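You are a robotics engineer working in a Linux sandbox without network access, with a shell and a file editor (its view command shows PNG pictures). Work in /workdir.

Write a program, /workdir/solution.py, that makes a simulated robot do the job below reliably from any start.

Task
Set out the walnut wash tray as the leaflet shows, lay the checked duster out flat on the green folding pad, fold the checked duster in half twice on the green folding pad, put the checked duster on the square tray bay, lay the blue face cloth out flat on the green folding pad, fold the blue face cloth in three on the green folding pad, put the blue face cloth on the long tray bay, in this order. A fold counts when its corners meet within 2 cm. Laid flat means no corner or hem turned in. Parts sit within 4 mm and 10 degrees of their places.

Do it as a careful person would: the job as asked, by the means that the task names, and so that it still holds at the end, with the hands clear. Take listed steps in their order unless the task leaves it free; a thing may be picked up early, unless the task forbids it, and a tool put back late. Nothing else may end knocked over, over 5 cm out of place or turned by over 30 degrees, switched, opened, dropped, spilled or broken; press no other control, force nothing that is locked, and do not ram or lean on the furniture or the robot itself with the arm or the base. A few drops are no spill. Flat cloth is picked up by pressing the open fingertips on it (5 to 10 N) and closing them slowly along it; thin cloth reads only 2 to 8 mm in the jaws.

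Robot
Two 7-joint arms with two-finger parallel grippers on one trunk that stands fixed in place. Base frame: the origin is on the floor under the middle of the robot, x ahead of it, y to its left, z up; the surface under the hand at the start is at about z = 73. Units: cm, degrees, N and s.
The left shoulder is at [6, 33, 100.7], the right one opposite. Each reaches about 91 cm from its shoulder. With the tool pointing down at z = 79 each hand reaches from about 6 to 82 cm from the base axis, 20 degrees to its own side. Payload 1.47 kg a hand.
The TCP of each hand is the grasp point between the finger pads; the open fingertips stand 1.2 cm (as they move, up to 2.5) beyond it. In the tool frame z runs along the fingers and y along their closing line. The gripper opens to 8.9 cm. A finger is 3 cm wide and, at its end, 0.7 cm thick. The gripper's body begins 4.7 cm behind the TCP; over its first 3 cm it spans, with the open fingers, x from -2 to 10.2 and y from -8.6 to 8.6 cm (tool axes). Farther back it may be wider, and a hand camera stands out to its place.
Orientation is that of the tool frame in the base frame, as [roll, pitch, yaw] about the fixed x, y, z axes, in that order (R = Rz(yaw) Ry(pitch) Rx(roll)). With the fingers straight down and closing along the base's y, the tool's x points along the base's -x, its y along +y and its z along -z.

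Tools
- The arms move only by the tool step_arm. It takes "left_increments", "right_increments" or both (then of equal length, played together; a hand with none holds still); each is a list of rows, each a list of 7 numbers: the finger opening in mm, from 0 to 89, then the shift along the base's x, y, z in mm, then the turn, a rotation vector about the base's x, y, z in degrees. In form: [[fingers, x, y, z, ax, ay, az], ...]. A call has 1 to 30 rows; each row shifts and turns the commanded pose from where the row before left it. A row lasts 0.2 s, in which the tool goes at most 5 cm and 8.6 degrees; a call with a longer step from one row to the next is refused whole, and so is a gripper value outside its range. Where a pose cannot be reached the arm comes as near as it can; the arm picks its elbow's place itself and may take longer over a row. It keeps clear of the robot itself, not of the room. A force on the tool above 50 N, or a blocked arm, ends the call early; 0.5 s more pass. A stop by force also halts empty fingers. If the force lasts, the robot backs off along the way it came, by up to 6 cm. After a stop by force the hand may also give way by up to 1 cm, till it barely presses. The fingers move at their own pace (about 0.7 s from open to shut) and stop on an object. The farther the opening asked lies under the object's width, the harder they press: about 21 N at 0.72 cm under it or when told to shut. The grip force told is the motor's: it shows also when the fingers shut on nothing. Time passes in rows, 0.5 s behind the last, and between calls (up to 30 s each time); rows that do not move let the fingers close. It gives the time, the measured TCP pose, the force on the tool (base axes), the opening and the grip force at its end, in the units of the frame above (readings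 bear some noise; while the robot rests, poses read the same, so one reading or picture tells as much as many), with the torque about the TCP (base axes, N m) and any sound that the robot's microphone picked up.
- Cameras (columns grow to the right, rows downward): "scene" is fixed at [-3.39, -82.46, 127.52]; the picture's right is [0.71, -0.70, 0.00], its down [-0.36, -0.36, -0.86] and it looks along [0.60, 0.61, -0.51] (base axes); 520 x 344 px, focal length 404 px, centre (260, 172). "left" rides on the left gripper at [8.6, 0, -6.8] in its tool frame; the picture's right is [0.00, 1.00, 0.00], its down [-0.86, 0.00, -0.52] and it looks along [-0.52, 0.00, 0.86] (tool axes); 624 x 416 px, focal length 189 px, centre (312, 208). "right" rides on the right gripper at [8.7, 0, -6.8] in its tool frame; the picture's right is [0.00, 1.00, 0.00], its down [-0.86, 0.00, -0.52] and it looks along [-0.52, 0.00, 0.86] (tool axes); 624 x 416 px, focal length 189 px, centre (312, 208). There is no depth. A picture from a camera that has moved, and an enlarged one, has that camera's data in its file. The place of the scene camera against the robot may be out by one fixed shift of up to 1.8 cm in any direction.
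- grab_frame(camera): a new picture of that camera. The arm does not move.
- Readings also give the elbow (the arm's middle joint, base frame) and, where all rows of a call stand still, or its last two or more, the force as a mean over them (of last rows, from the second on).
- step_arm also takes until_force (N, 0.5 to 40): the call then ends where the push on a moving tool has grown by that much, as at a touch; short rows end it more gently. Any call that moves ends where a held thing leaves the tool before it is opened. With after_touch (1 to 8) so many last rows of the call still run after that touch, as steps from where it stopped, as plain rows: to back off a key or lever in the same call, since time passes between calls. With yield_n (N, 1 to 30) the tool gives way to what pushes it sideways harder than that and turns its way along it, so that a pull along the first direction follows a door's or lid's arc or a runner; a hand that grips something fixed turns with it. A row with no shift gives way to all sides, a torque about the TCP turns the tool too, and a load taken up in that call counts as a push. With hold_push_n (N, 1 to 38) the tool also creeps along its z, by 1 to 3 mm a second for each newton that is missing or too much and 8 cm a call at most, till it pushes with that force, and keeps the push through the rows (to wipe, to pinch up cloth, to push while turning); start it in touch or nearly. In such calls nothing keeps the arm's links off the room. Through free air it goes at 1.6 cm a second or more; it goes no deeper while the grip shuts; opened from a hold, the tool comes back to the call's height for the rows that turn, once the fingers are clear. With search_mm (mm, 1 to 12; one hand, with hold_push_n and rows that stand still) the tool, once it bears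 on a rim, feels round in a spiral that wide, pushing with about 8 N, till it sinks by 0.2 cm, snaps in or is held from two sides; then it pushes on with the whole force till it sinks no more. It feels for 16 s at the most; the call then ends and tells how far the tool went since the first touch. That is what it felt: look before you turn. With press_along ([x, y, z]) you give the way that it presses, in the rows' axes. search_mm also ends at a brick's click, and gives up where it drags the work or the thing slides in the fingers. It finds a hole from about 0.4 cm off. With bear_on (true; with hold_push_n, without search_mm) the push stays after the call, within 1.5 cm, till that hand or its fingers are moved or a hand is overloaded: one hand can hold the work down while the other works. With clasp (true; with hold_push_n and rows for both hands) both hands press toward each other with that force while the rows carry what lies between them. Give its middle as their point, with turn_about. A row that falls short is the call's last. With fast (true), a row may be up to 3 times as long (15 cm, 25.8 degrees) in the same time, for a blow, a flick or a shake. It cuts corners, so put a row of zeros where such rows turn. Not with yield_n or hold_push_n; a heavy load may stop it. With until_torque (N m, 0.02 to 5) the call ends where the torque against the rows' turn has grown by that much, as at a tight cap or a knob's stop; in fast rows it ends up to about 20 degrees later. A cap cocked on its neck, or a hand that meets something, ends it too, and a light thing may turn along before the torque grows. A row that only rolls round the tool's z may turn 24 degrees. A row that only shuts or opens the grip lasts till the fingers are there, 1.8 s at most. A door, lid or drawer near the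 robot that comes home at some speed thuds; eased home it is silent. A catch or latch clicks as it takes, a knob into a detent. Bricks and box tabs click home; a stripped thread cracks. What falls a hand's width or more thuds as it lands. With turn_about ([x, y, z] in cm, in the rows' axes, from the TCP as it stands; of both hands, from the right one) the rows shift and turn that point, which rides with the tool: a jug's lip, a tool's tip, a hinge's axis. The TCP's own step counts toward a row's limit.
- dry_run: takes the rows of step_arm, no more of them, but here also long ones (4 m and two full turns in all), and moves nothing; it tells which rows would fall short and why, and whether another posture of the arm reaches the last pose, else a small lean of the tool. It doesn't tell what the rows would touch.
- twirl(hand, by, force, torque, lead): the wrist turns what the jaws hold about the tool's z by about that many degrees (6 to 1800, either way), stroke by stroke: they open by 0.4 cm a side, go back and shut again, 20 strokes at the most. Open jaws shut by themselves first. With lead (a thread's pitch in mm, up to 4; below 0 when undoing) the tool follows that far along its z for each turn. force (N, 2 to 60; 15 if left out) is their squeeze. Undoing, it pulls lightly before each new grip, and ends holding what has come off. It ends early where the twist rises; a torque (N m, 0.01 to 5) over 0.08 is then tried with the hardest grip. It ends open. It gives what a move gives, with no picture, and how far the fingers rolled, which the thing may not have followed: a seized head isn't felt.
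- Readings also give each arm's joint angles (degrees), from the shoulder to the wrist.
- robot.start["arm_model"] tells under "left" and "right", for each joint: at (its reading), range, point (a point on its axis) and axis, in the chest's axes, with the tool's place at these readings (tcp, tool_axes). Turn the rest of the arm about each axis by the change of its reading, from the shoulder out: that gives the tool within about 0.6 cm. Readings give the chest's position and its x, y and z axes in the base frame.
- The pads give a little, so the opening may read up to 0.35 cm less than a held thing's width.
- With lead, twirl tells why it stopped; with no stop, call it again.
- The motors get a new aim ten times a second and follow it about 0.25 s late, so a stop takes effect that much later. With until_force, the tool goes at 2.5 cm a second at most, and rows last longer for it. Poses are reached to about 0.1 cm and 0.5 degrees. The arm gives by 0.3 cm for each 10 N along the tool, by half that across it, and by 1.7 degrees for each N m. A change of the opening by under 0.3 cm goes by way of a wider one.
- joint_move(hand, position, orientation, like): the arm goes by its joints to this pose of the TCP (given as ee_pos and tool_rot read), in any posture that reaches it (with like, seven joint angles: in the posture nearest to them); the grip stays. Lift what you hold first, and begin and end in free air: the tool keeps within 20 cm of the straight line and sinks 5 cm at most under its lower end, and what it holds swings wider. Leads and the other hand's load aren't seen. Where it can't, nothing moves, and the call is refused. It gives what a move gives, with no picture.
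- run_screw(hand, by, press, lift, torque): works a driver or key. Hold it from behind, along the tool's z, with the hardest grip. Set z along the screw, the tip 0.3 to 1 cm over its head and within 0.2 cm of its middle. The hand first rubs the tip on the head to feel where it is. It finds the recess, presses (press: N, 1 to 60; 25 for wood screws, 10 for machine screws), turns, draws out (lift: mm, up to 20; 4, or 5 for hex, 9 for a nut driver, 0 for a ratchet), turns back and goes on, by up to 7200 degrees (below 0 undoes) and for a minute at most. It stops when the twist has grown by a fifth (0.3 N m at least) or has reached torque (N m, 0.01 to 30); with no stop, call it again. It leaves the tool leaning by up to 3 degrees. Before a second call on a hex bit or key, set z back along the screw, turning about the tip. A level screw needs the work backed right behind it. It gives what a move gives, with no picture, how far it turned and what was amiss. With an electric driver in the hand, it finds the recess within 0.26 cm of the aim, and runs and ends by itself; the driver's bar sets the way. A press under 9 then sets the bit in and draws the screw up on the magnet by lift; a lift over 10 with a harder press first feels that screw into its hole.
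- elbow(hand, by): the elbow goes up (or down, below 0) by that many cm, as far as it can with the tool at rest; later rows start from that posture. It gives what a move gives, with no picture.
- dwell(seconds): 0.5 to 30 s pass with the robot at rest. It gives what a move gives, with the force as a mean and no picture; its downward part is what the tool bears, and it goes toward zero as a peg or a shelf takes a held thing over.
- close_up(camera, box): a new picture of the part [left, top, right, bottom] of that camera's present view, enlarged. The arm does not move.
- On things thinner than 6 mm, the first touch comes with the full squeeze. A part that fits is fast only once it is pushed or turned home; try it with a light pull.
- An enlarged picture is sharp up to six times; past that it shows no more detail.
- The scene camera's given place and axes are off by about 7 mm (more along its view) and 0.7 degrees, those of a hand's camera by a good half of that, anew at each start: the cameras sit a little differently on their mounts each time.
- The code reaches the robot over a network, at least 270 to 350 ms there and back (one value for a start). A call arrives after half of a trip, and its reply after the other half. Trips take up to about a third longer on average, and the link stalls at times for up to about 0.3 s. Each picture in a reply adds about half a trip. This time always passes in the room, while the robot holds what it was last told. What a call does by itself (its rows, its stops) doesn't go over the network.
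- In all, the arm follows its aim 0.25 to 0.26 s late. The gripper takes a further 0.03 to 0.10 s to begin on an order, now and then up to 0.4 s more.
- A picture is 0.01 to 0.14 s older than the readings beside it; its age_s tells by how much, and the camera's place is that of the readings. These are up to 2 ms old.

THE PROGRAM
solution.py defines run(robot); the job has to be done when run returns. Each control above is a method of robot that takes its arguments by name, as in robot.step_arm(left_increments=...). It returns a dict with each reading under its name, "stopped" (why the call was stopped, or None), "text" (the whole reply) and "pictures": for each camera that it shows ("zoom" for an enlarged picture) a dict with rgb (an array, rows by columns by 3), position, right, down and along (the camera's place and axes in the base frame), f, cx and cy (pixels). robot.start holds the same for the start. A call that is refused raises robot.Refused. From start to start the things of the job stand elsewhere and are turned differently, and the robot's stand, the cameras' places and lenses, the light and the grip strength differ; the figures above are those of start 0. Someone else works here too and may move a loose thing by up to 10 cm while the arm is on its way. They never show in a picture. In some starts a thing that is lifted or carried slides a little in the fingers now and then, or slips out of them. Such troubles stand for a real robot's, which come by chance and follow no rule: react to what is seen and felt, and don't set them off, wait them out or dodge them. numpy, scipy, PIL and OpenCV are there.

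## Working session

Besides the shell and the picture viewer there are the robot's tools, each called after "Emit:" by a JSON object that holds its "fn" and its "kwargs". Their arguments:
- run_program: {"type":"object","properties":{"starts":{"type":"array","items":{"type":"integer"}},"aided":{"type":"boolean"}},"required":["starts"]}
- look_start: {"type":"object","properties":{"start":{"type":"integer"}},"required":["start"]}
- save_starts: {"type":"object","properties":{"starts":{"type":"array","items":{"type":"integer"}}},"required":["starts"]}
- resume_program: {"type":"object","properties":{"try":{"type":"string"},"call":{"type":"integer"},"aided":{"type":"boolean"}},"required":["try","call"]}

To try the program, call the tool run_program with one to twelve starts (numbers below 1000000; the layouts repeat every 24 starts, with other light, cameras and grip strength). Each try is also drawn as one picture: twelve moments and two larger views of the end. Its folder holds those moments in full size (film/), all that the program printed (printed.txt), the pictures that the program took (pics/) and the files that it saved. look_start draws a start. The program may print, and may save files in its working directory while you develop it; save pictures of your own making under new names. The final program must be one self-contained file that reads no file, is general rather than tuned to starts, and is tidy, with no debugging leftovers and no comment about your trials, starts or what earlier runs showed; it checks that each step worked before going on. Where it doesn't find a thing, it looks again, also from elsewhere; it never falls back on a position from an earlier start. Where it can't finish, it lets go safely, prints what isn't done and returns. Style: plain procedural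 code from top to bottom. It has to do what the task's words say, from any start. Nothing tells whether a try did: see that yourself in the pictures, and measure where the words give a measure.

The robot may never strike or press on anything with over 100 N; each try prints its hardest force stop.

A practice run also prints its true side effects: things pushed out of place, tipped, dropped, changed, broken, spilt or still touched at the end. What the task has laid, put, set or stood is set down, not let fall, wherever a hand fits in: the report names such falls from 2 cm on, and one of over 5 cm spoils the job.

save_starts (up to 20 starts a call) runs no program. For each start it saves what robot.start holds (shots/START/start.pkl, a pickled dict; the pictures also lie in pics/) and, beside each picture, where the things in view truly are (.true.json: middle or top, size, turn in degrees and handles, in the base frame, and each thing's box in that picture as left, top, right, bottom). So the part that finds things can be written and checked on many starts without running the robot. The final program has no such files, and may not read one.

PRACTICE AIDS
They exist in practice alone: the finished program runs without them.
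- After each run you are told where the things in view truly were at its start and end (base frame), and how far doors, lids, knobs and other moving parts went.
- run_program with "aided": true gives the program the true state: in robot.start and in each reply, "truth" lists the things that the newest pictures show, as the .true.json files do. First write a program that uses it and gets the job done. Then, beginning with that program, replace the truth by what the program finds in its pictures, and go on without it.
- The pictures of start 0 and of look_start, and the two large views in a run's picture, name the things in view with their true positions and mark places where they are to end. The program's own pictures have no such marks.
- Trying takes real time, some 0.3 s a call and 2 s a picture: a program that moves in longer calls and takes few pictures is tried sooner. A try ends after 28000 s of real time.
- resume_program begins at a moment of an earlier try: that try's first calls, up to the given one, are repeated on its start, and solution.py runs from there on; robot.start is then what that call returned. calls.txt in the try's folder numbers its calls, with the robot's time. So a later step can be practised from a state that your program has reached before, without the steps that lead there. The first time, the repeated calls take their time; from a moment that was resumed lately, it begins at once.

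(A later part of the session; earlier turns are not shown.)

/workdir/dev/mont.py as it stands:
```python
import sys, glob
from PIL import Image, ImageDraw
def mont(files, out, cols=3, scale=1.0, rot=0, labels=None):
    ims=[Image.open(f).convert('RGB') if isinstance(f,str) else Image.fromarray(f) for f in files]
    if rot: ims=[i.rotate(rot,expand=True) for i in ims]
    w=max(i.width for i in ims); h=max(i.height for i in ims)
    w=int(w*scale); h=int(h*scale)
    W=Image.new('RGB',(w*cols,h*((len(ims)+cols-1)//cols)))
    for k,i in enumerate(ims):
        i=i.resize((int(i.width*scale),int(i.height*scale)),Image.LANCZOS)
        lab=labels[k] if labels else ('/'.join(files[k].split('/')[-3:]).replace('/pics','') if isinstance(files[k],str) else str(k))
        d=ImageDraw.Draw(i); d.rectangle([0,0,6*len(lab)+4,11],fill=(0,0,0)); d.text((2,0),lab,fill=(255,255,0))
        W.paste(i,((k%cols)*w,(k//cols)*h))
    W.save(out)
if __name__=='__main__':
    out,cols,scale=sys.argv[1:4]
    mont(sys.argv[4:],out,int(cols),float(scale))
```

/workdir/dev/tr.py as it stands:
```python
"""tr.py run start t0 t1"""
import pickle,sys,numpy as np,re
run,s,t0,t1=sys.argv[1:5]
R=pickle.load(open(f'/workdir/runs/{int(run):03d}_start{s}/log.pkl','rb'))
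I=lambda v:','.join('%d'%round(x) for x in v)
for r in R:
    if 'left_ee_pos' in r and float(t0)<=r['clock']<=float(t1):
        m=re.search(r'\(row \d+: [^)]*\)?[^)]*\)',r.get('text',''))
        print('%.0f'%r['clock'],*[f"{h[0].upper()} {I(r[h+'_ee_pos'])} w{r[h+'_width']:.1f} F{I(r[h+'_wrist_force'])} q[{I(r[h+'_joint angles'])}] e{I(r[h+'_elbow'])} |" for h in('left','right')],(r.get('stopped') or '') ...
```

```bash
cd /workdir; ls runs | tail -15; head -c 5000 runs/026_start245/log.txt
```

```text
025_start7
025_start8
025_start9
026_start240
026_start241
026_start242
026_start243
026_start244
026_start245
026_start246
026_start247
026_start250
026_start255
026_start256
026_start262
24s #7 mount [0.27, 0.23, 0.2, -0.0, -0.16, -0.25, -0.45, 40.51, -1.45, 0.22, 73.15] [154, 109, 127] 0.01
40s #10 mount [-0.03, 0.27, 0.23, -0.02, -0.04, 0.09, -0.26, 40.45, -1.38, -0.05, 73.2] [154, 107, 122] 0.01
49s #11 tray [40.48, -37.42, 0.07] 375 0.71
52s #12 tray [40.48, -37.38, 0.03] 226 0.64
55s #14 leaflet [[33.01, -23.12], [31.4, 20.88]]
65s #17 survey [('teal', [64.4, -15.6]), ('pink', [71.6, -34.0]), ('orange', [59.9, -35.3]), ('green', [67.2, -23.6]), ('white', [63.8, -1.0]), ('lilac', [64.7, 14.8])]
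74s #19 part white [63.6, -0.88, 101.78] [9.04, 5.69] true [0.0, 0.0, 0.0, 0.0, 0.0]
74s #19 fetch white right [63.6, -0.88, 75.59] [281.78, 0.0, 0.0] 5.6 7.4 room 3.73
87s #19 took 5.62 [0.03, 0.16, -0.12]
87s #19 carry 76.4 [-7.89, -1.31]
104s #19 stood [0.14, -0.06, -0.05] 5.62
110s #21 part white [42.52, -4.37, 101.88] [9.03, 5.61] true [0.0, 0.0, 0.0, 0.0, 0.0]
121s #21 took 5.62 [-0.03, 0.06, -0.1]
121s #21 carry 76.4 [2.94, -7.44]
138s #21 rim [-0.96, 0.01, 1.21]
143s #21 peck [0.16, 0.07, 0.01]
149s #23 part white [52.55, -26.88, 89.8] [9.0, 5.57] true [0.0, 0.0, 0.0, 0.0, 0.0]
149s #23 tray [40.43, -37.37, 0.09] 166 0.75
149s #23 sits? [0.17, 0.12] 0.29
157s #25 part lilac [64.79, 14.88, 8.28] [6.89, 3.92] true [0.0, 0.0, 0.0, 0.0, 0.0]
157s #25 fetch lilac left [64.69, 14.86, 75.89] [188.28, 4.95, 0.72] 4.0 5.8 room 1.6
167s #25 took 4.0 [0.03, 0.22, 0.16]
167s #25 carry 76.4 [-6.03, -5.26]
187s #25 stood [-0.18, -0.08, 0.01] 4.0
197s #27 part lilac [42.35, -4.32, 8.45] [6.98, 3.99] true [0.0, 0.0, 0.0, 0.0, 0.0]
206s #27 took 4.01 [0.04, 0.04, -0.03]
206s #27 carry 77.6 [3.02, -7.41]
224s #27 rim [-1.06, -0.05, 1.2]
228s #27 peck [-0.12, -0.09, 0.0]
234s #29 part lilac [52.37, -26.8, 90.52] [7.0, 3.96] true [0.0, 0.0, 0.0, 0.0, 0.0]
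234s #29 tray [40.45, -37.37, 0.11] 167 0.7
234s #29 sits? [-0.03, 0.19] 0.41
237s #31 part teal [64.46, -15.5, -15.34] [5.38, 5.4] true [0.0, 0.0, 0.0, 0.0, 0.0]
237s #31 fetch teal right [64.46, -15.5, 78.66] [180.0, -0.0, 0.0] 5.5 7.3 room 1.49
246s #31 took 5.48 [-0.01, 0.03, 0.13]
246s #31 carry 76.4 [-7.14, 3.6]
264s #31 stood [-0.11, -0.1, 0.02] 5.48
268s #33 part teal [42.23, -4.23, -26.07] [5.53, 5.54] true [0.0, 0.0, 0.0, 0.0, 0.0]
268s #33 label 180.11
278s #33 took 5.51 [0.03, 0.1, 0.17]
278s #33 carry 80 [2.18, -7.7]
302s #33 rim [-0.92, 0.05, 1.16]
307s #33 peck [0.16, -0.12, 0.03]
311s #35 part teal [52.52, -36.87, -29.26] [5.42, 5.43] true [0.0, 0.0, 0.0, 0.0, 0.0]
311s #35 tray [40.5, -37.37, -0.05] 111 0.51
311s #35 sits? [-0.02, 0.02] 0.0
314s #37 part pink [71.74, -34.15, -60.69] [2.96, 2.95] true [0.0, 0.0, 0.0, 0.0, 0.0]
314s #37 fetch pink right [71.74, -34.15, 76.87] [180.0, -0.0, 0.0] 3.0 4.8 room 2.95
324s #37 took 2.98 [-0.12, -0.1, 0.17]
324s #37 carry 80 [-5.6, 5.71]
328s #37 TROUBLE stopped in row 6 (right hand): the held thing left the tool; the commanded pose is now the measured one
339s #41 lying? [66.43, -30.68] [2.98, 6.16] [-0.87, 0.49] 1.0 0.0 true [0.0, 0.0, 0.0, 0.0, 0.0]
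342s #42 lying? [66.31, -30.58] [2.96, 6.07] [-0.88, 0.48] 1.0 0.0 true [0.0, 0.0, 0.0, 0.0, 0.0]
342s #42 TROUBLE the pink lotion bottle lies where the fingers have no room
352s #46 lying? [66.45, -30.65] [2.98, 6.12] [-0.87, 0.49] 1.0 0.0 true [0.0, 0.0, 0.0, 0.0, 0.0]
355s #47 lying? [66.32, -30.59] [2.96, 6.07] [-0.87, 0.48] 1.0 0.0 true [0.0, 0.0, 0.0, 0.0, 0.0]
355s #47 TROUBLE the pink lotion bottle lies where the fingers have no room
364s #51 lying? [66.46, -30.64] [2.99, 6.11] [-0.88, 0.48] 1.0 0.0 true [0.0, 0.0, 0.0, 0.0, 0.0]
367s #52 lying? [66.32, -30.57] [2.98, 6.04] [-0.87, 0.48] 1.0 0.0 true [0.0, 0.0, 0.0, 0.0, 0.0]
367s #52 TROUBLE the pink lotion bottle lies where the fingers have no room
376s #56 lying? [66.45, -30.65] [2.98, 6.12] [-0.87, 0.49] 1.0 0.0 true [0.0, 0.0, 0.0, 0.0, 0.0]
378s #57 lying? [66.29, -30.56] [2.96, 6.06] [-0.88, 0.48] 1.0 0.0 true [0.0, 0.0, 0.0, 0.0, 0.0]
378s #57 TROUBLE the pink lotion bottle lies where the fingers have no room
388s #61 lying? [66.47, -30.64] [3.0, 6.11] [-0.87, 0.49] 1.0 0.0 true [0.0, 0.0, 0.0, 0.0, 0.0]
391s #62 lying? [66.31, -30.56] [2.95, 6.04] [-0.87, 0.49] 1.0 0.0 true [0.0, 0.0, 0.0, 0.0, 0.0]
391s #62 TROUBLE the pink lotion bottle lies where the fingers have no room
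400s #66 lying? [66.46, -30.65] [2.99, 6.17] [-0.87, 0.49] 1.0 0.0 true [0.0, 0.0, 0.0, 0.0, 0.0]
402s #67 lying? [66.29, -30.59] [2.94, 6.05] [-0.87, 0.48] 1.0 0.0 true [0.0, 0.0, 0.0, 0.0, 0.0]
402s #67 TROUBLE the pink lotion bottle lies where the fingers have no room
412s #71 lying? [66.44, -30.65] [2.98, 6.12] [-0.87, 0.49] 1.0 0.0 true [0.0, 0.0, 0.0, 0.0, 0.0]
415s #72 lying? [66.31, -30.58] [2.95, 6.05] [-0.87, 0.49] 1.0 0.0 true [0.0, 0.0, 0.0, 0.0, 0.0]
415s #72 TROUBLE the pink lotion bottle lies where the fingers have no room
424s #76 lying? [66.44, -30.64] [2.99, 6.15] [-0.88, 0.48] 1.0 0.0 true [0.0, 0.0, 0.0, 0.0, 0.0]
426s #77 lying? [66.32, -30.58] [2.96, 6.06] [-0.87, 0.49] 1.0 0.0 true [0.0, 0.0,
```

```bash
cd /workdir; grep -n -v "pinched\|taut\|took\]\|tip \|paper\|peck\|LOOK\|hem\|span" runs/026_start250/log.txt | cut -c1-220 | head -150
```

```text
1:23s #7 mount [0.18, 0.03, -0.84, 0.49, 0.08, -0.37, -0.64, 45.34, 8.54, 0.19, 73.27] [158, 114, 126] 0.02
2:40s #10 mount [-0.08, -0.06, -0.33, -0.35, 0.1, -0.3, -0.61, 45.21, 8.52, 0.05, 73.15] [160, 112, 127] 0.02
3:49s #11 tray [45.23, -27.43, 0.16] 369 0.64
4:52s #12 tray [45.29, -27.44, 0.07] 233 0.6
5:55s #14 leaflet [[31.91, -27.02], [30.09, 16.98]]
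6:65s #17 survey [('pink', [71.0, -21.8]), ('green', [65.3, -18.0]), ('white', [69.1, 15.5]), ('lilac', [67.8, 28.3]), ('teal', [68.7, 5.7])]
7:68s #19 part white [69.04, 15.57, 88.84] [9.03, 5.62] true [0.0, 0.0, 0.0, 0.0, 0.0]
8:68s #19 fetch white left [69.04, 15.57, 75.59] [268.84, 0.0, -0.0] 5.6 7.4 room 1.6
9:80s #19 took 5.6 [0.05, -0.08, -0.12]
10:80s #19 carry 76.4 [-7.97, 0.74]
11:98s #19 stood [-0.02, 0.01, 0.01] 5.6
12:108s #21 part white [46.94, 5.48, 88.76] [8.98, 5.58] true [0.0, 0.0, 0.0, 0.0, 0.0]
13:119s #21 took 5.61 [0.11, -0.03, 0.05]
14:119s #21 carry 76.4 [3.02, -7.41]
15:136s #21 rim [-0.95, 0.09, 1.47]
19:149s #21 TROUBLE stopped in row 5 (right hand): the held thing left the tool; the commanded pose is now the measured one
20:157s #24 part white [59.15, -17.02, 89.38] [8.92, 5.55] true [0.0, 0.0, 0.0, 0.0, 0.0]
21:157s #24 tray [45.52, -27.13, -1.27] 72 0.6
22:160s #25 tray [46.84, -27.18, -1.29] 338 0.66
23:163s #26 tray [46.91, -27.15, -1.28] 180 0.59
24:163s #26 sits? [0.05, 0.04] 0.66
25:170s #28 part lilac [67.92, 28.38, 27.03] [6.92, 3.95] true [0.0, 0.0, 0.0, 0.0, 0.0]
26:170s #28 fetch lilac left [67.92, 28.38, 75.77] [207.03, 0.0, -0.0] 4.0 5.8 room 4.33
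27:181s #28 took 4.01 [0.07, -0.01, -0.04]
28:181s #28 carry 76.4 [-5.38, -5.92]
29:202s #28 stood [0.05, -0.02, 0.01] 4.01
30:212s #30 part lilac [47.07, 5.57, 26.76] [6.97, 4.01] true [0.0, 0.0, 0.0, 0.0, 0.0]
31:222s #30 took 4.01 [0.01, 0.07, -0.06]
32:222s #30 carry 77.6 [3.52, -7.18]
33:224s #30 TROUBLE stopped in row 2 (right hand): the held thing left the tool; the commanded pose is now the measured one
34:228s #32 part lilac [46.79, 5.83, 26.65] [6.97, 4.02] true [0.0, 0.0, 0.0, 0.0, 0.0]
35:238s #32 took 3.98 [-0.08, 0.03, -0.03]
36:238s #32 carry 77.6 [3.56, -7.16]
37:256s #32 rim [-1.02, -0.06, 1.2]
39:266s #34 part lilac [58.9, -16.75, 88.5] [6.94, 3.94] true [0.0, 0.0, 0.0, 0.0, 0.0]
40:266s #34 tray [46.94, -27.14, -1.18] 160 0.62
41:266s #34 sits? [-0.21, 0.28] 0.32
42:266s #34 fetch lilac right [58.9, -16.75, 78.09] [178.5, -0.0, 0.0] 7.0 8.7 room 2.78
43:276s #34 took 7.01 [-0.02, -0.03, 0.14]
44:276s #34 carry 77.8 [-3.71, 7.09]
45:295s #34 stood [0.02, -0.0, 0.04] 7.01
46:299s #36 part lilac [47.28, 5.53, 88.57] [6.96, 4.0] true [0.0, 0.0, 0.0, 0.0, 0.0]
47:310s #36 took 3.99 [-0.05, -0.01, -0.02]
48:310s #36 carry 77.6 [3.49, -7.2]
49:328s #36 rim [-1.0, 0.0, 1.21]
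51:338s #38 part lilac [58.94, -16.95, 89.45] [6.97, 3.93] true [0.0, 0.0, 0.0, 0.0, 0.0]
52:338s #38 tray [46.93, -27.15, -1.22] 163 0.64
53:338s #38 sits? [-0.17, 0.1] 0.67
54:347s #40 part teal [68.64, 5.62, 169.57] [5.39, 5.38] true [0.0, 0.0, 0.0, 0.0, 0.0]
55:347s #40 fetch teal left [68.64, 5.62, 78.66] [180.0, -0.0, 0.0] 5.5 7.3 room 2.16
56:357s #40 took 5.49 [0.08, -0.1, 0.03]
57:357s #40 carry 76.4 [-8.0, 0.0]
58:374s #40 stood [-0.01, -0.01, -0.01] 5.49
59:383s #42 part teal [47.15, 5.5, 161.52] [5.5, 5.51] true [0.0, 0.0, 0.0, 0.0, 0.0]
60:383s #42 label 178.78
61:393s #42 took 5.48 [-0.02, 0.01, 0.03]
62:393s #42 carry 80 [2.53, -7.59]
63:418s #42 rim [-0.91, 0.01, 1.2]
65:426s #44 part teal [58.97, -26.91, -152.53] [5.38, 5.39] true [0.0, 0.0, 0.0, 0.0, 0.0]
66:426s #44 tray [46.89, -27.2, -1.22] 96 0.13
67:426s #44 sits? [0.03, 0.06] 0.0
68:429s #46 part pink [71.23, -22.16, -74.58] [2.96, 2.95] true [0.0, 0.0, 0.0, 0.0, 0.0]
69:429s #46 fetch pink right [71.23, -22.16, 76.87] [180.0, -0.0, 0.0] 3.0 4.8 room 1.25
70:439s #46 took 2.98 [-0.06, -0.02, 0.11]
71:439s #46 carry 82.2 [-5.24, 6.04]
72:467s #46 stood [-0.04, 0.03, 0.02] 2.98
73:473s #48 part pink [47.12, 5.53, 128.85] [3.01, 2.99] true [0.0, 0.0, 0.0, 0.0, 0.0]
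75:486s #51 label 27.0
76:496s #51 took 2.96 [0.02, 0.03, -0.08]
77:496s #51 carry 76.4 [1.1, -7.92]
78:516s #51 rim [-0.98, 0.09, 1.47]
90:560s #53 part pink [52.59, -27.25, 135.85] [3.01, 3.02] true [0.0, 0.0, 0.0, 0.0, 0.0]
91:560s #53 tray [46.88, -27.17, -1.27] 162 0.57
92:560s #53 sits? [-0.06, 0.0] 0.0
93:564s #55 part orange [66.95, -8.05, -110.44] [2.88, 2.9] true [0.0, 0.0, 0.0, 0.0, 0.0]
94:564s #55 fetch orange right [66.95, -8.05, 76.87] [180.0, -0.0, 0.0] 3.0 4.8 room 1.91
95:574s #55 took 2.93 [-0.02, 0.03, 0.08]
96:574s #55 carry 76.4 [-6.6, 4.53]
97:592s #55 stood [0.05, 0.05, 0.0] 2.93
98:597s #57 part orange [47.22, 5.55, -135.41] [2.9, 2.91] true [0.0, 0.0, 0.0, 0.0, 0.0]
100:611s #60 label -66.0
101:624s #60 took 3.0 [0.01, -0.08, 0.01]
102:624s #60 carry 76.4 [1.34, -7.89]
103:643s #60 rim [-0.97, -0.01, 1.27]
118:696s #60 search [0.23, 0.09, 0.1]
119:700s #62 part orange [52.75, -20.92, 132.82] [3.04, 3.04] true [0.0, 0.0, 0.0, 0.0, 0.0]
120:700s #62 tray [46.88, -27.15, -1.27] 110 0.05
121:700s #62 sits? [-0.04, 0.13] 0.0
122:703s #64 part green [65.11, -18.67, -129.98] [2.91, 2.92] true [0.0, 0.0, 0.0, 0.0, 0.0]
123:703s #64 fetch green right [65.0, -18.67, 76.99] [180.0, 5.0, -0.0] 3.0 4.8 room 0.76
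124:714s #64 took 2.96 [0.01, -0.01, -0.0]
125:714s #64 carry 76.4 [3.19, 7.34]
126:737s #64 stood [-0.02, 0.03, 0.0] 2.96
127:741s #66 part green [47.18, 5.5, -140.73] [2.96, 2.99] true [0.0, 0.0, 0.0, 0.0, 0.0]
129:755s #69 label 150.0
130:765s #69 took 3.05 [-0.09, 0.03, 0.04]
131:765s #69 carry 76.4 [1.84, -7.79]
132:781s #69 rim [-1.0, -0.01, 1.22]
135:791s #69 home [0.11, -0.04, 0.17]
136:796s #71 part green [52.93, -14.9, -98.5] [2.91, 2.93] true [0.0, 0.0, 0.0, 0.0, 0.0]
137:796s #71 tray [46.88, -27.12, -1.19] 118 0.61
138:796s #71 sits? [0.02, -0.04] 0.0
139:796s #71 [tray] rt=1007 L[39.94, 41.58, 104.08] w8.9 R[46.28, -14.92, 87.3] w8.82
140:808s #71 tidied left [-98.3, 86.5, 136.6, 144.7, -64.3, 99.9, 51.5] [-2.9, -45.2, -0.2, 151.7, 1.2, 53.5, -3.7]
143:810s #73 HEAP
149:878s #80 apex [(-12, -15, 152, 5.0, 31), (6, -2, 139, 3.3, 25), (-13, 15, 62, 1.7, 1), (-16, -16, 57, 3.8, 32)]
150:884s #80 tidied right [-93.6, -42.5, 117.7, 86.4, 38.4, 74.3, 49.9] [45.7, 26.4, -4.3, 88.4, 2.2, 64.9, 70.9]
154:914s #81 SMOOTH d
155:920s #81 tidied left [-22.9, -15.1, 40.7, 133.8, 13.9, 68.6, 100.1] [10.3, -11.6, 9.5, 134.1, 6.0, 67.3, 107.1]
157:932s #82 SMOOTH d
159:949s #83 FOLD checked duster
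162:994s #84 FOLDED -0.2
163:1002s #86 tray [46.82, -27.14, -1.29] 247 0.66
164:1006s #87 tray [46.89, -27.17, -1.22] 75 0.6
165:1012s #87 tidied right [19.7, 15.1, 42.2, 109.9, -19.8, 57.3, 163.3] [62.3, 11.4, -4.1, 110.4, -6.9, 55.2, 154.3]
168:1034s #89 PUT -0.44 -1.87 0.0
170:1042s #91 HEAP
171:1050s #91 tidied left [114.8, -32.6, -122.0, 95.8, -29.3, 68.1, 107.2] [-14.6, 20.5, -5.1, 96.9, 2.1, 62.6, 86.9]
177:1110s #98 apex [(4, 1, 90, 0.4, 22), (-13, 17, 50, 3.0, 1), (-15, 9, 159, 7.5, 8), (-14, -17, 56, 4.5, 33)]
178:1115s #98 tidied right [8.0, 34.2, 50.5, 89.7, -27.8, 68.8, 105.3] [47.2, 24.5, -0.9, 91.0, 0.5, 63.8, 87.8]
182:1144s #99 HEAP
188:1207s #106 apex [(3, -3, 116, 2.0, 23), (-7, 10, 160, 7.0, 6), (-14, 13, 91, 2.2, 2), (-18, -13, 120, 2.6, 27), (-16, -15, 90, 1.1, 29)]
193:1250s #107 VRELAY
198:1283s #108 SMOOTH d
199:1289s #108 tidied left [-27.0, -17.0, 46.6, 134.3, 15.9, 66.5, 99.5] [14.4, -11.5, 7.7, 134.6, 4.9, 64.6, 109.1]
201:1300s #109 FOLD blue face cloth
205:1338s #112 FOLDED 0.19
207:1340s #114 HEAP
213:1405s #121 apex [(-12, -14, 112, 3.1, 29), (7, 1, 93, 0.7, 24), (-14, 14, 57, 4.1, 2), (-15, -13, 80, 2.3, 28)]
218:1445s #122 VRELAY
223:1477s #123 SMOOTH d
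225:1495s #124 FOLD blue face cloth
229:1530s #127 FOLDED -0.42
230:1538s #129 tray [46.84, -27.17, -1.28] 229 0.62
231:1541s #130 tray [46.89, -27.15, -1.27] 77 0.49
232:1541s #130 short of the bay 0.0 [6.29, -32.15] 0.0 0.0
234:1558s #131 [lifted] rt=3337 L[37.06, 1.95, 90.37] w0.97 R[53.06, 3.87, 89.75] w0.49
236:1582s #132 PUT 0.27 -1.64 0.0
237:1590s #134 tray [46.83, -27.18, -1.28] 242 0.63
238:1592s #135 tray [46.88, -27.16, -1.23] 77 0.08
239:1594s #136 check [('lilac', [-0.1, 0.1]), ('teal', [-0.0, 0.2]), ('pink', [0.0, 0.2]), ('orange', [0.5, 0.2]), ('green', False)]
240:1601s #141 lying? [53.19, -16.0] [3.28, 5.64] [-0.08, 1.0] 0.0 1.0 true [0.0, 0.0, 0.0, 0.0, 0.0]
241:1606s #143 lying? [51.69, -15.03] [5.04, 3.37] [0.68, 0.73] 0.0 1.0 true [0.0, 0.0, 0.0, 0.0, 0.0]
242:1644s #149 TROUBLE the green shampoo bottle was not found
243:1654s #154 lying? [53.21, -16.04] [3.3, 5.63] [-0.06, 1.0] 0.0 1.0 true [0.0, 0.0, 0.0, 0.0, 0.0]
244:1660s #156 lying? [51.73, -15.06] [4.95, 3.28] [0.68, 0.73] 0.0 1.0 true [0.0, 0.0, 0.0, 0.0, 0.0]
245:1696s #162 TROUBLE the green shampoo bottle was not found
246:1708s #167 lying? [53.2, -16.06] [3.33, 5.66] [-0.08, 1.0] 0.0 1.0 true [0.0, 0.0, 0.0, 0.0, 0.0]
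247:1713s #169 lying? [51.73, -15.05] [5.08, 3.36] [0.69, 0.72] 0.0 1.0 true [0.0, 0.0, 0.0, 0.0, 0.0]
248:1750s #175 TROUBLE the green shampoo bottle was not found
```

```bash
cd /workdir; cat dev/mm.py; python3 dev/mm.py 3 0.8 026/250:70,86,88,129,131,134; sed -n 15,19p runs/026_start250/log.txt; sed -n 78,89p runs/026_start250/log.txt;  sed -n 103,118p runs/026_start250/log.txt; sed -n 132,136p runs/026_start250/log.txt
```

```text
#!/usr/bin/env python3
"""mm.py cols scale run:idx,idx,a-b ...   (indices count the pngs of a run; negative from the end)"""
import sys,glob,os
sys.path.insert(0,'/workdir/dev')
from mont import mont
out='/workdir/dev/m.png'
if os.path.exists(out): os.remove(out)
fs=[]
for a in sys.argv[3:]:
    if a.endswith('.png'):
        if os.path.exists(a): fs.append(a)
        continue
    run,ix=a.split(':'); r,s=run.split('/')
    F=sorted(glob.glob(f'/workdir/runs/{int(r):03d}_start{s}/pics/*.png'),key=lambda f:(int(os.path.basename(f).split('_')[0]),f))
    for i in ix.split(','):
        if '~' in i: a,b=i.split('~'); fs+=F[int(a):int(b) if b else None]
        elif -len(F)<=int(i)<len(F): fs.append(F[int(i)])
mont(fs,out,int(sys.argv[1]),float(sys.argv[2]))
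136s #21 rim [-0.95, 0.09, 1.47]
139s #21 peck [0.07, 0.03, 1.5]
143s #21 peck [0.03, 0.07, 1.5]
146s #21 peck [0.06, -0.03, 1.47]
149s #21 TROUBLE stopped in row 5 (right hand): the held thing left the tool; the commanded pose is now the measured one
516s #51 rim [-0.98, 0.09, 1.47]
519s #51 peck [0.06, -0.03, 1.45]
522s #51 peck [-0.01, 0.05, 1.48]
526s #51 peck [0.19, 0.05, 1.36]
529s #51 peck [-0.07, 0.09, 1.45]
533s #51 peck [0.03, -0.13, 1.45]
537s #51 peck [0.12, 0.12, 1.41]
540s #51 peck [-0.11, -0.05, 1.46]
544s #51 peck [0.12, -0.11, 1.38]
547s #51 peck [-0.05, 0.14, 1.46]
550s #51 peck [-0.12, -0.14, 1.73]
556s #51 peck [0.22, -0.0, 0.53]
643s #60 rim [-0.97, -0.01, 1.27]
646s #60 peck [-0.02, -0.01, 1.26]
650s #60 peck [0.05, -0.0, 1.29]
653s #60 peck [0.06, 0.03, 1.27]
656s #60 peck [-0.02, 0.06, 1.26]
660s #60 peck [-0.0, -0.09, 1.27]
663s #60 peck [0.03, 0.16, 1.26]
666s #60 peck [-0.07, -0.04, 1.26]
670s #60 peck [0.06, -0.11, 1.26]
673s #60 peck [-0.02, 0.16, 1.24]
677s #60 peck [-0.02, -0.13, 1.27]
680s #60 peck [0.27, 0.05, 1.09]
684s #60 peck [-0.19, 0.05, 1.27]
687s #60 peck [0.08, -0.16, 1.25]
691s #60 peck [0.03, 0.26, 1.27]
696s #60 search [0.23, 0.09, 0.1]
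781s #69 rim [-1.0, -0.01, 1.22]
785s #69 peck [0.07, 0.02, 1.03]
789s #69 peck [0.07, -0.01, 0.55]
791s #69 home [0.11, -0.04, 0.17]
796s #71 part green [52.93, -14.9, -98.5] [2.91, 2.93] true [0.0, 0.0, 0.0, 0.0, 0.0]
```

View /workdir/dev/m.png

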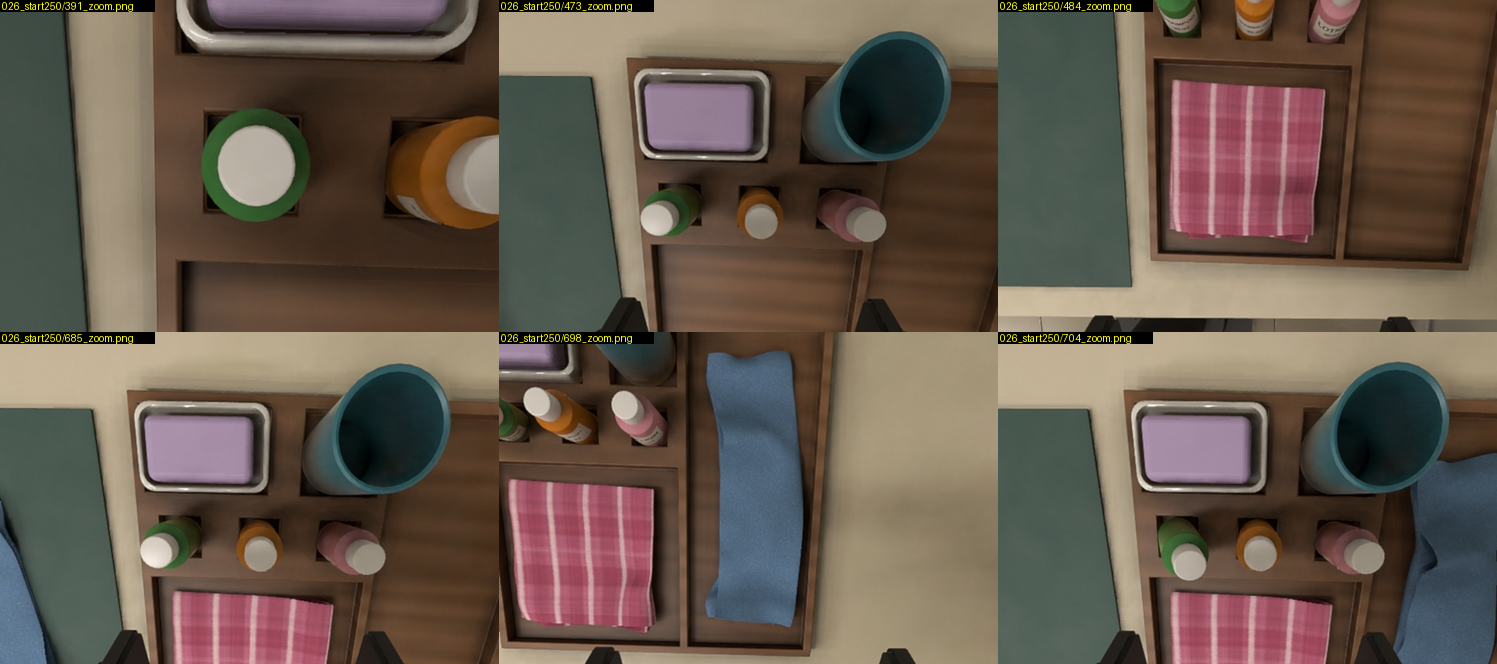

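```bash
cd /workdir; python3 dev/mm.py 3 1 026/250:126,127,130,131,132,134; python3 dev/tr.py 026 250 1556 1580 | cut -c1-200
```

```text
1558 L 37,2,90 w1.0 F0,0,1 q[50,-4,-2,134,-10,46,-28] e8,31,130 | R 53,4,90 w0.5 F0,0,0 q[42,43,-11,65,14,88,113] e24,-18,119 |  
1563 L 39,-35,91 w1.0 F-1,0,0 q[56,40,9,84,6,25,-34] e18,13,120 | R 55,-36,91 w0.5 F0,0,-1 q[18,22,-25,99,8,78,81] e21,-30,126 |  
1566 L 38,-35,77 w1.0 F0,0,-1 q[55,53,12,85,5,11,-37] e20,11,114 | R 56,-36,77 w0.5 F1,0,1 q[17,35,-23,104,14,60,78] e27,-29,122 |  
1568 L 36,-34,81 w3.0 F0,0,0 q[57,48,11,89,5,13,-34] e19,11,117 | R 58,-36,80 w3.0 F1,1,-1 q[16,35,-24,98,14,65,78] e26,-29,122 |  
1570 L 36,-35,81 w3.0 F-1,0,0 q[57,48,11,89,5,13,-34] e19,11,117 | R 58,-46,96 w3.0 F1,0,-1 q[8,28,-28,81,9,88,71] e24,-33,124 |  
1577 L 41,35,103 w8.9 F1,0,0 q[-2,-25,-1,131,0,74,56] e-2,33,129 | R 58,-46,96 w3.0 F0,0,-1 q[8,28,-28,81,9,88,71] e24,-33,124 |  
1578 L 40,42,104 w8.9 F1,0,-1 q[-11,-25,-3,129,-1,76,77] e-1,32,129 | R 58,-46,96 w3.0 F0,0,0 q[8,28,-28,81,9,88,71] e24,-33,124 |  
```

View /workdir/dev/m.png

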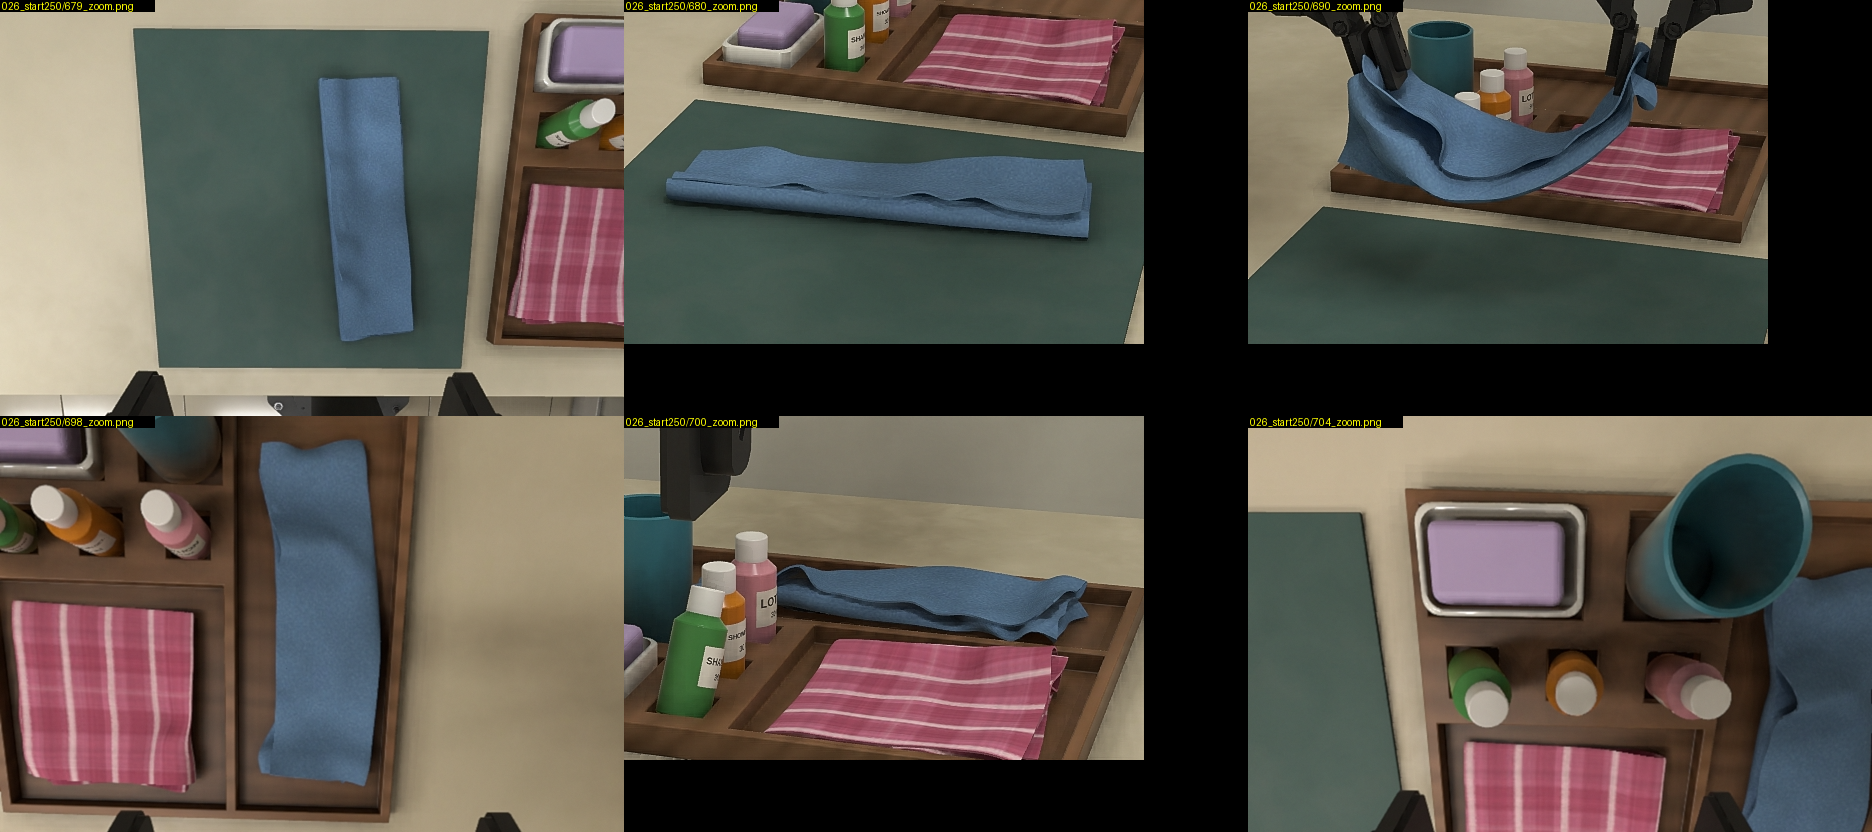

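```bash
cd /workdir; grep "LOOK\|HEAP\|RELAY\|SMOOTH\|TROUBLE\|apex\|tip \|took\]\|FOLD\|PUT\|taut\|MISS" runs/026_start242/log.txt | cut -c1-250 | sed -n 1,60p
```

```text
179s #25 TROUBLE the lilac guest soap is not in the jaws
203s #28 TROUBLE stopped in row 7 (left hand): the held thing left the tool; the commanded pose is now the measured one
258s #33 TROUBLE stopped in row 3 (right hand): the held thing left the tool; the commanded pose is now the measured one
280s #35 TROUBLE stopped in row 8 (right hand): the held thing left the tool; the commanded pose is now the measured one
722s #73 LOOK area 161 sides [4.8, 20.5, 13.5, 21.2] gaps [1.6, 0.0, 5.5, 0.6] mid [-13.9, 29.9] K [(-11, 39, 127, 4.4), (-18, 40, 111, 2.6), (-17, 20, 80, 2.5), (-13, 21, 89, 0.9), (-9, 27, 147, 8.3)]
724s #74 LOOK area 152 sides [5.0, 19.3, 12.7, 21.1] gaps [1.0, 0.1, 5.1, 0.7] mid [-13.1, 29.9] K [(-11, 39, 129, 4.8), (-15, 40, 145, 5.4), (-17, 40, 119, 3.6), (-18, 20, 69, 2.6), (-13, 21, 97, 0.7), (-9, 26, 132, 5.8)]
724s #74 HEAP
753s #77 tip [42.51, 3.22, 98.39] len 24.4
758s #77 [took] rt=1016 L[37.26, 8.23, 121.69] w0.41 R[42.36, 2.66, 99.26] w0.22
773s #80 tip [38.06, 10.82, 94.51] len 27.68
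781s #80 [took] rt=1110 L[37.94, 11.34, 95.35] w0.23 R[37.46, 8.48, 122.06] w0.22
796s #83 tip [35.26, 4.34, 91.86] len 30.48
801s #83 [took] rt=1180 L[37.5, 8.15, 122.01] w0.23 R[35.18, 3.93, 92.8] w0.1
811s #84 apex [(-6, -17, 135, 2.6, 32), (6, -5, 93, 0.6, 24), (4, 2, 116, 3.5, 18), (-10, 20, 28, 7.0, 6), (-13, -15, 121, 2.4, 30), (-11, -17, 135, 3.5, 32)]
834s #84 [taut] rt=1301 L[37.26, 22.67, 109.64] w0.23 R[37.39, -5.88, 109.8] w0.09
850s #85 LOOK area 612 sides [27.5, 17.9, 28.8, 28.0] gaps [0.4, 0.9, 2.1, 0.9] mid [6.7, -4.2] K [(18, 13, 70, 1.8), (-8, 6, 94, 0.6), (-1, -20, 92, 0.5), (13, -18, 112, 1.9)]
852s #86 LOOK area 620 sides [27.6, 16.9, 29.8, 29.5] gaps [0.4, 1.0, 1.3, 2.2] mid [6.8, -4.1] K [(19, 13, 84, 1.0), (-8, 6, 96, 0.6), (-1, -20, 96, 0.9), (13, -18, 115, 2.0)]
852s #86 HEAP
881s #89 tip [32.79, 4.57, 90.21] len 31.84
886s #89 [took] rt=1480 L[37.54, 8.36, 121.47] w0.32 R[32.82, 4.1, 91.01] w0.23
901s #92 tip [39.35, 11.67, 91.67] len 30.53
905s #92 [took] rt=1563 L[39.22, 12.1, 92.6] w0.16 R[37.54, 8.25, 121.96] w0.23
915s #93 apex [(1, 10, 129, 2.4, 9), (-10, 20, 38, 6.1, 6), (-7, -18, 65, 3.4, 32)]
935s #93 [taut] rt=1693 L[37.35, 22.91, 109.74] w0.16 R[37.25, -6.25, 109.81] w0.29
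951s #94 LOOK area 284 sides [30.1, 16.9, 30.1, 16.9] gaps [12.1, 8.5, 0.0, 0.0] mid [10.1, -3.8] K [(1, -6, 94, 0.6), (13, -18, 157, 10.4), (19, -18, 90, 3.7), (18, 11, 47, 3.3)]
951s #94 HEAP
977s #97 tip [40.44, 2.27, 93.46] len 28.61
982s #97 [took] rt=1827 L[36.85, 8.29, 121.19] w0.33 R[40.39, 1.83, 94.44] w0.96
997s #100 tip [37.87, 16.42, 93.34] len 29.85
1001s #100 [took] rt=1902 L[37.8, 16.77, 94.2] w0.15 R[37.34, 8.2, 122.03] w0.25
1012s #101 apex [(-8, -16, 88, 1.4, 31), (6, -6, 99, 1.5, 25), (-10, 19, 51, 4.8, 5)]
1029s #101 [taut] rt=2007 L[37.52, 23.15, 109.61] w0.15 R[37.22, -6.17, 109.82] w0.23
1046s #102 LOOK area 666 sides [27.9, 23.5, 27.1, 25.8] gaps [1.4, 1.2, 0.7, 0.0] mid [6.2, -1.5] K [(18, 14, 74, 1.2), (-6, 11, 94, 0.8), (-4, -17, 96, 1.1), (18, -12, 124, 3.7)]
1046s #102 SMOOTH d
1064s #103 LOOK area 733 sides [27.9, 27.0, 27.5, 25.8] gaps [0.1, 0.2, 1.2, 0.1] mid [-1.3, 0.6] K [(11, 16, 83, 1.0), (-15, 14, 93, 0.9), (-15, -14, 94, 0.9)]
1064s #103 SMOOTH d
1080s #104 LOOK area 768 sides [27.9, 28.2, 27.9, 26.9] gaps [0.8, 0.5, 0.6, 0.1] mid [0.5, -0.0] K [(13, 15, 86, 0.8), (-13, 13, 98, 1.2), (-12, -15, 97, 1.1), (15, -13, 95, 1.7)]
1080s #104 FOLD checked duster
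1131s #105 LOOK area 201 sides [14.2, 12.9, 14.9, 15.2] gaps [0.2, 0.1, 0.6, 1.0] mid [2.6, 2.3] K [(10, 7, 96, 1.3), (-5, 10, 91, 0.8), (-4, -5, 90, 0.8), (10, -5, 88, 0.5)]
1131s #105 FOLDED 0.1
1133s #107 LOOK area 201 sides [14.2, 12.8, 14.8, 15.3] gaps [0.2, 0.0, 0.6, 1.0] mid [2.6, 2.3] K [(10, 7, 96, 1.3), (-5, 10, 93, 0.8), (-4, -5, 91, 0.8), (10, -5, 87, 0.7)]
1133s #107 HEAP
1169s #110 tip [35.19, 14.06, 106.97] len 15.66
1175s #110 [took] rt=2480 L[37.51, 8.51, 121.44] w0.57 R[35.24, 13.53, 107.89] w0.99
1192s #113 tip [35.63, 11.42, 93.15] len 29.04
1197s #113 [took] rt=2558 L[35.64, 11.96, 94.04] w0.29 R[37.44, 8.59, 122.0] w0.98
1212s #116 tip [34.27, 0.99, 98.33] len 24.97
1218s #116 [took] rt=2642 L[37.5, 8.27, 121.99] w0.29 R[34.35, 0.48, 99.17] w0.23
1232s #119 tip [39.41, 11.1, 97.78] len 24.43
1237s #119 [took] rt=2723 L[39.33, 11.58, 98.69] w0.22 R[37.42, 8.24, 121.95] w0.23
1246s #120 apex [(-1, -4, 118, 2.9, 16), (0, 10, 93, 1.3, 7), (-9, 18, 71, 3.4, 6), (-13, 17, 90, 2.4, 7), (-10, -14, 62, 4.4, 26)]
1267s #120 [taut] rt=2860 L[37.33, 18.75, 109.73] w0.22 R[37.31, -2.12, 109.64] w0.36
1284s #121 LOOK area 168 sides [27.0, 9.8, 27.0, 9.8] gaps [7.1, 3.8, 0.1, 0.2] mid [13.6, -2.9] K [(18, 11, 52, 5.5), (12, 3, 108, 2.9), (9, -12, 117, 2.1), (19, -17, 46, 3.0)]
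1284s #121 HEAP
1310s #124 tip [40.87, 0.2, 99.72] len 23.21
1314s #124 [took] rt=3048 L[36.9, 8.56, 121.0] w0.44 R[40.8, -0.29, 100.53] w0.16
1330s #127 tip [41.17, 9.17, 94.0] len 28.17
1335s #127 [took] rt=3122 L[41.17, 9.66, 94.83] w0.14 R[37.53, 8.37, 121.89] w0.16
1350s #130 tip [34.78, 3.13, 91.48] len 30.95
1355s #130 [took] rt=3190 L[37.63, 8.26, 121.83] w0.14 R[34.68, 2.61, 92.41] w0.18
```

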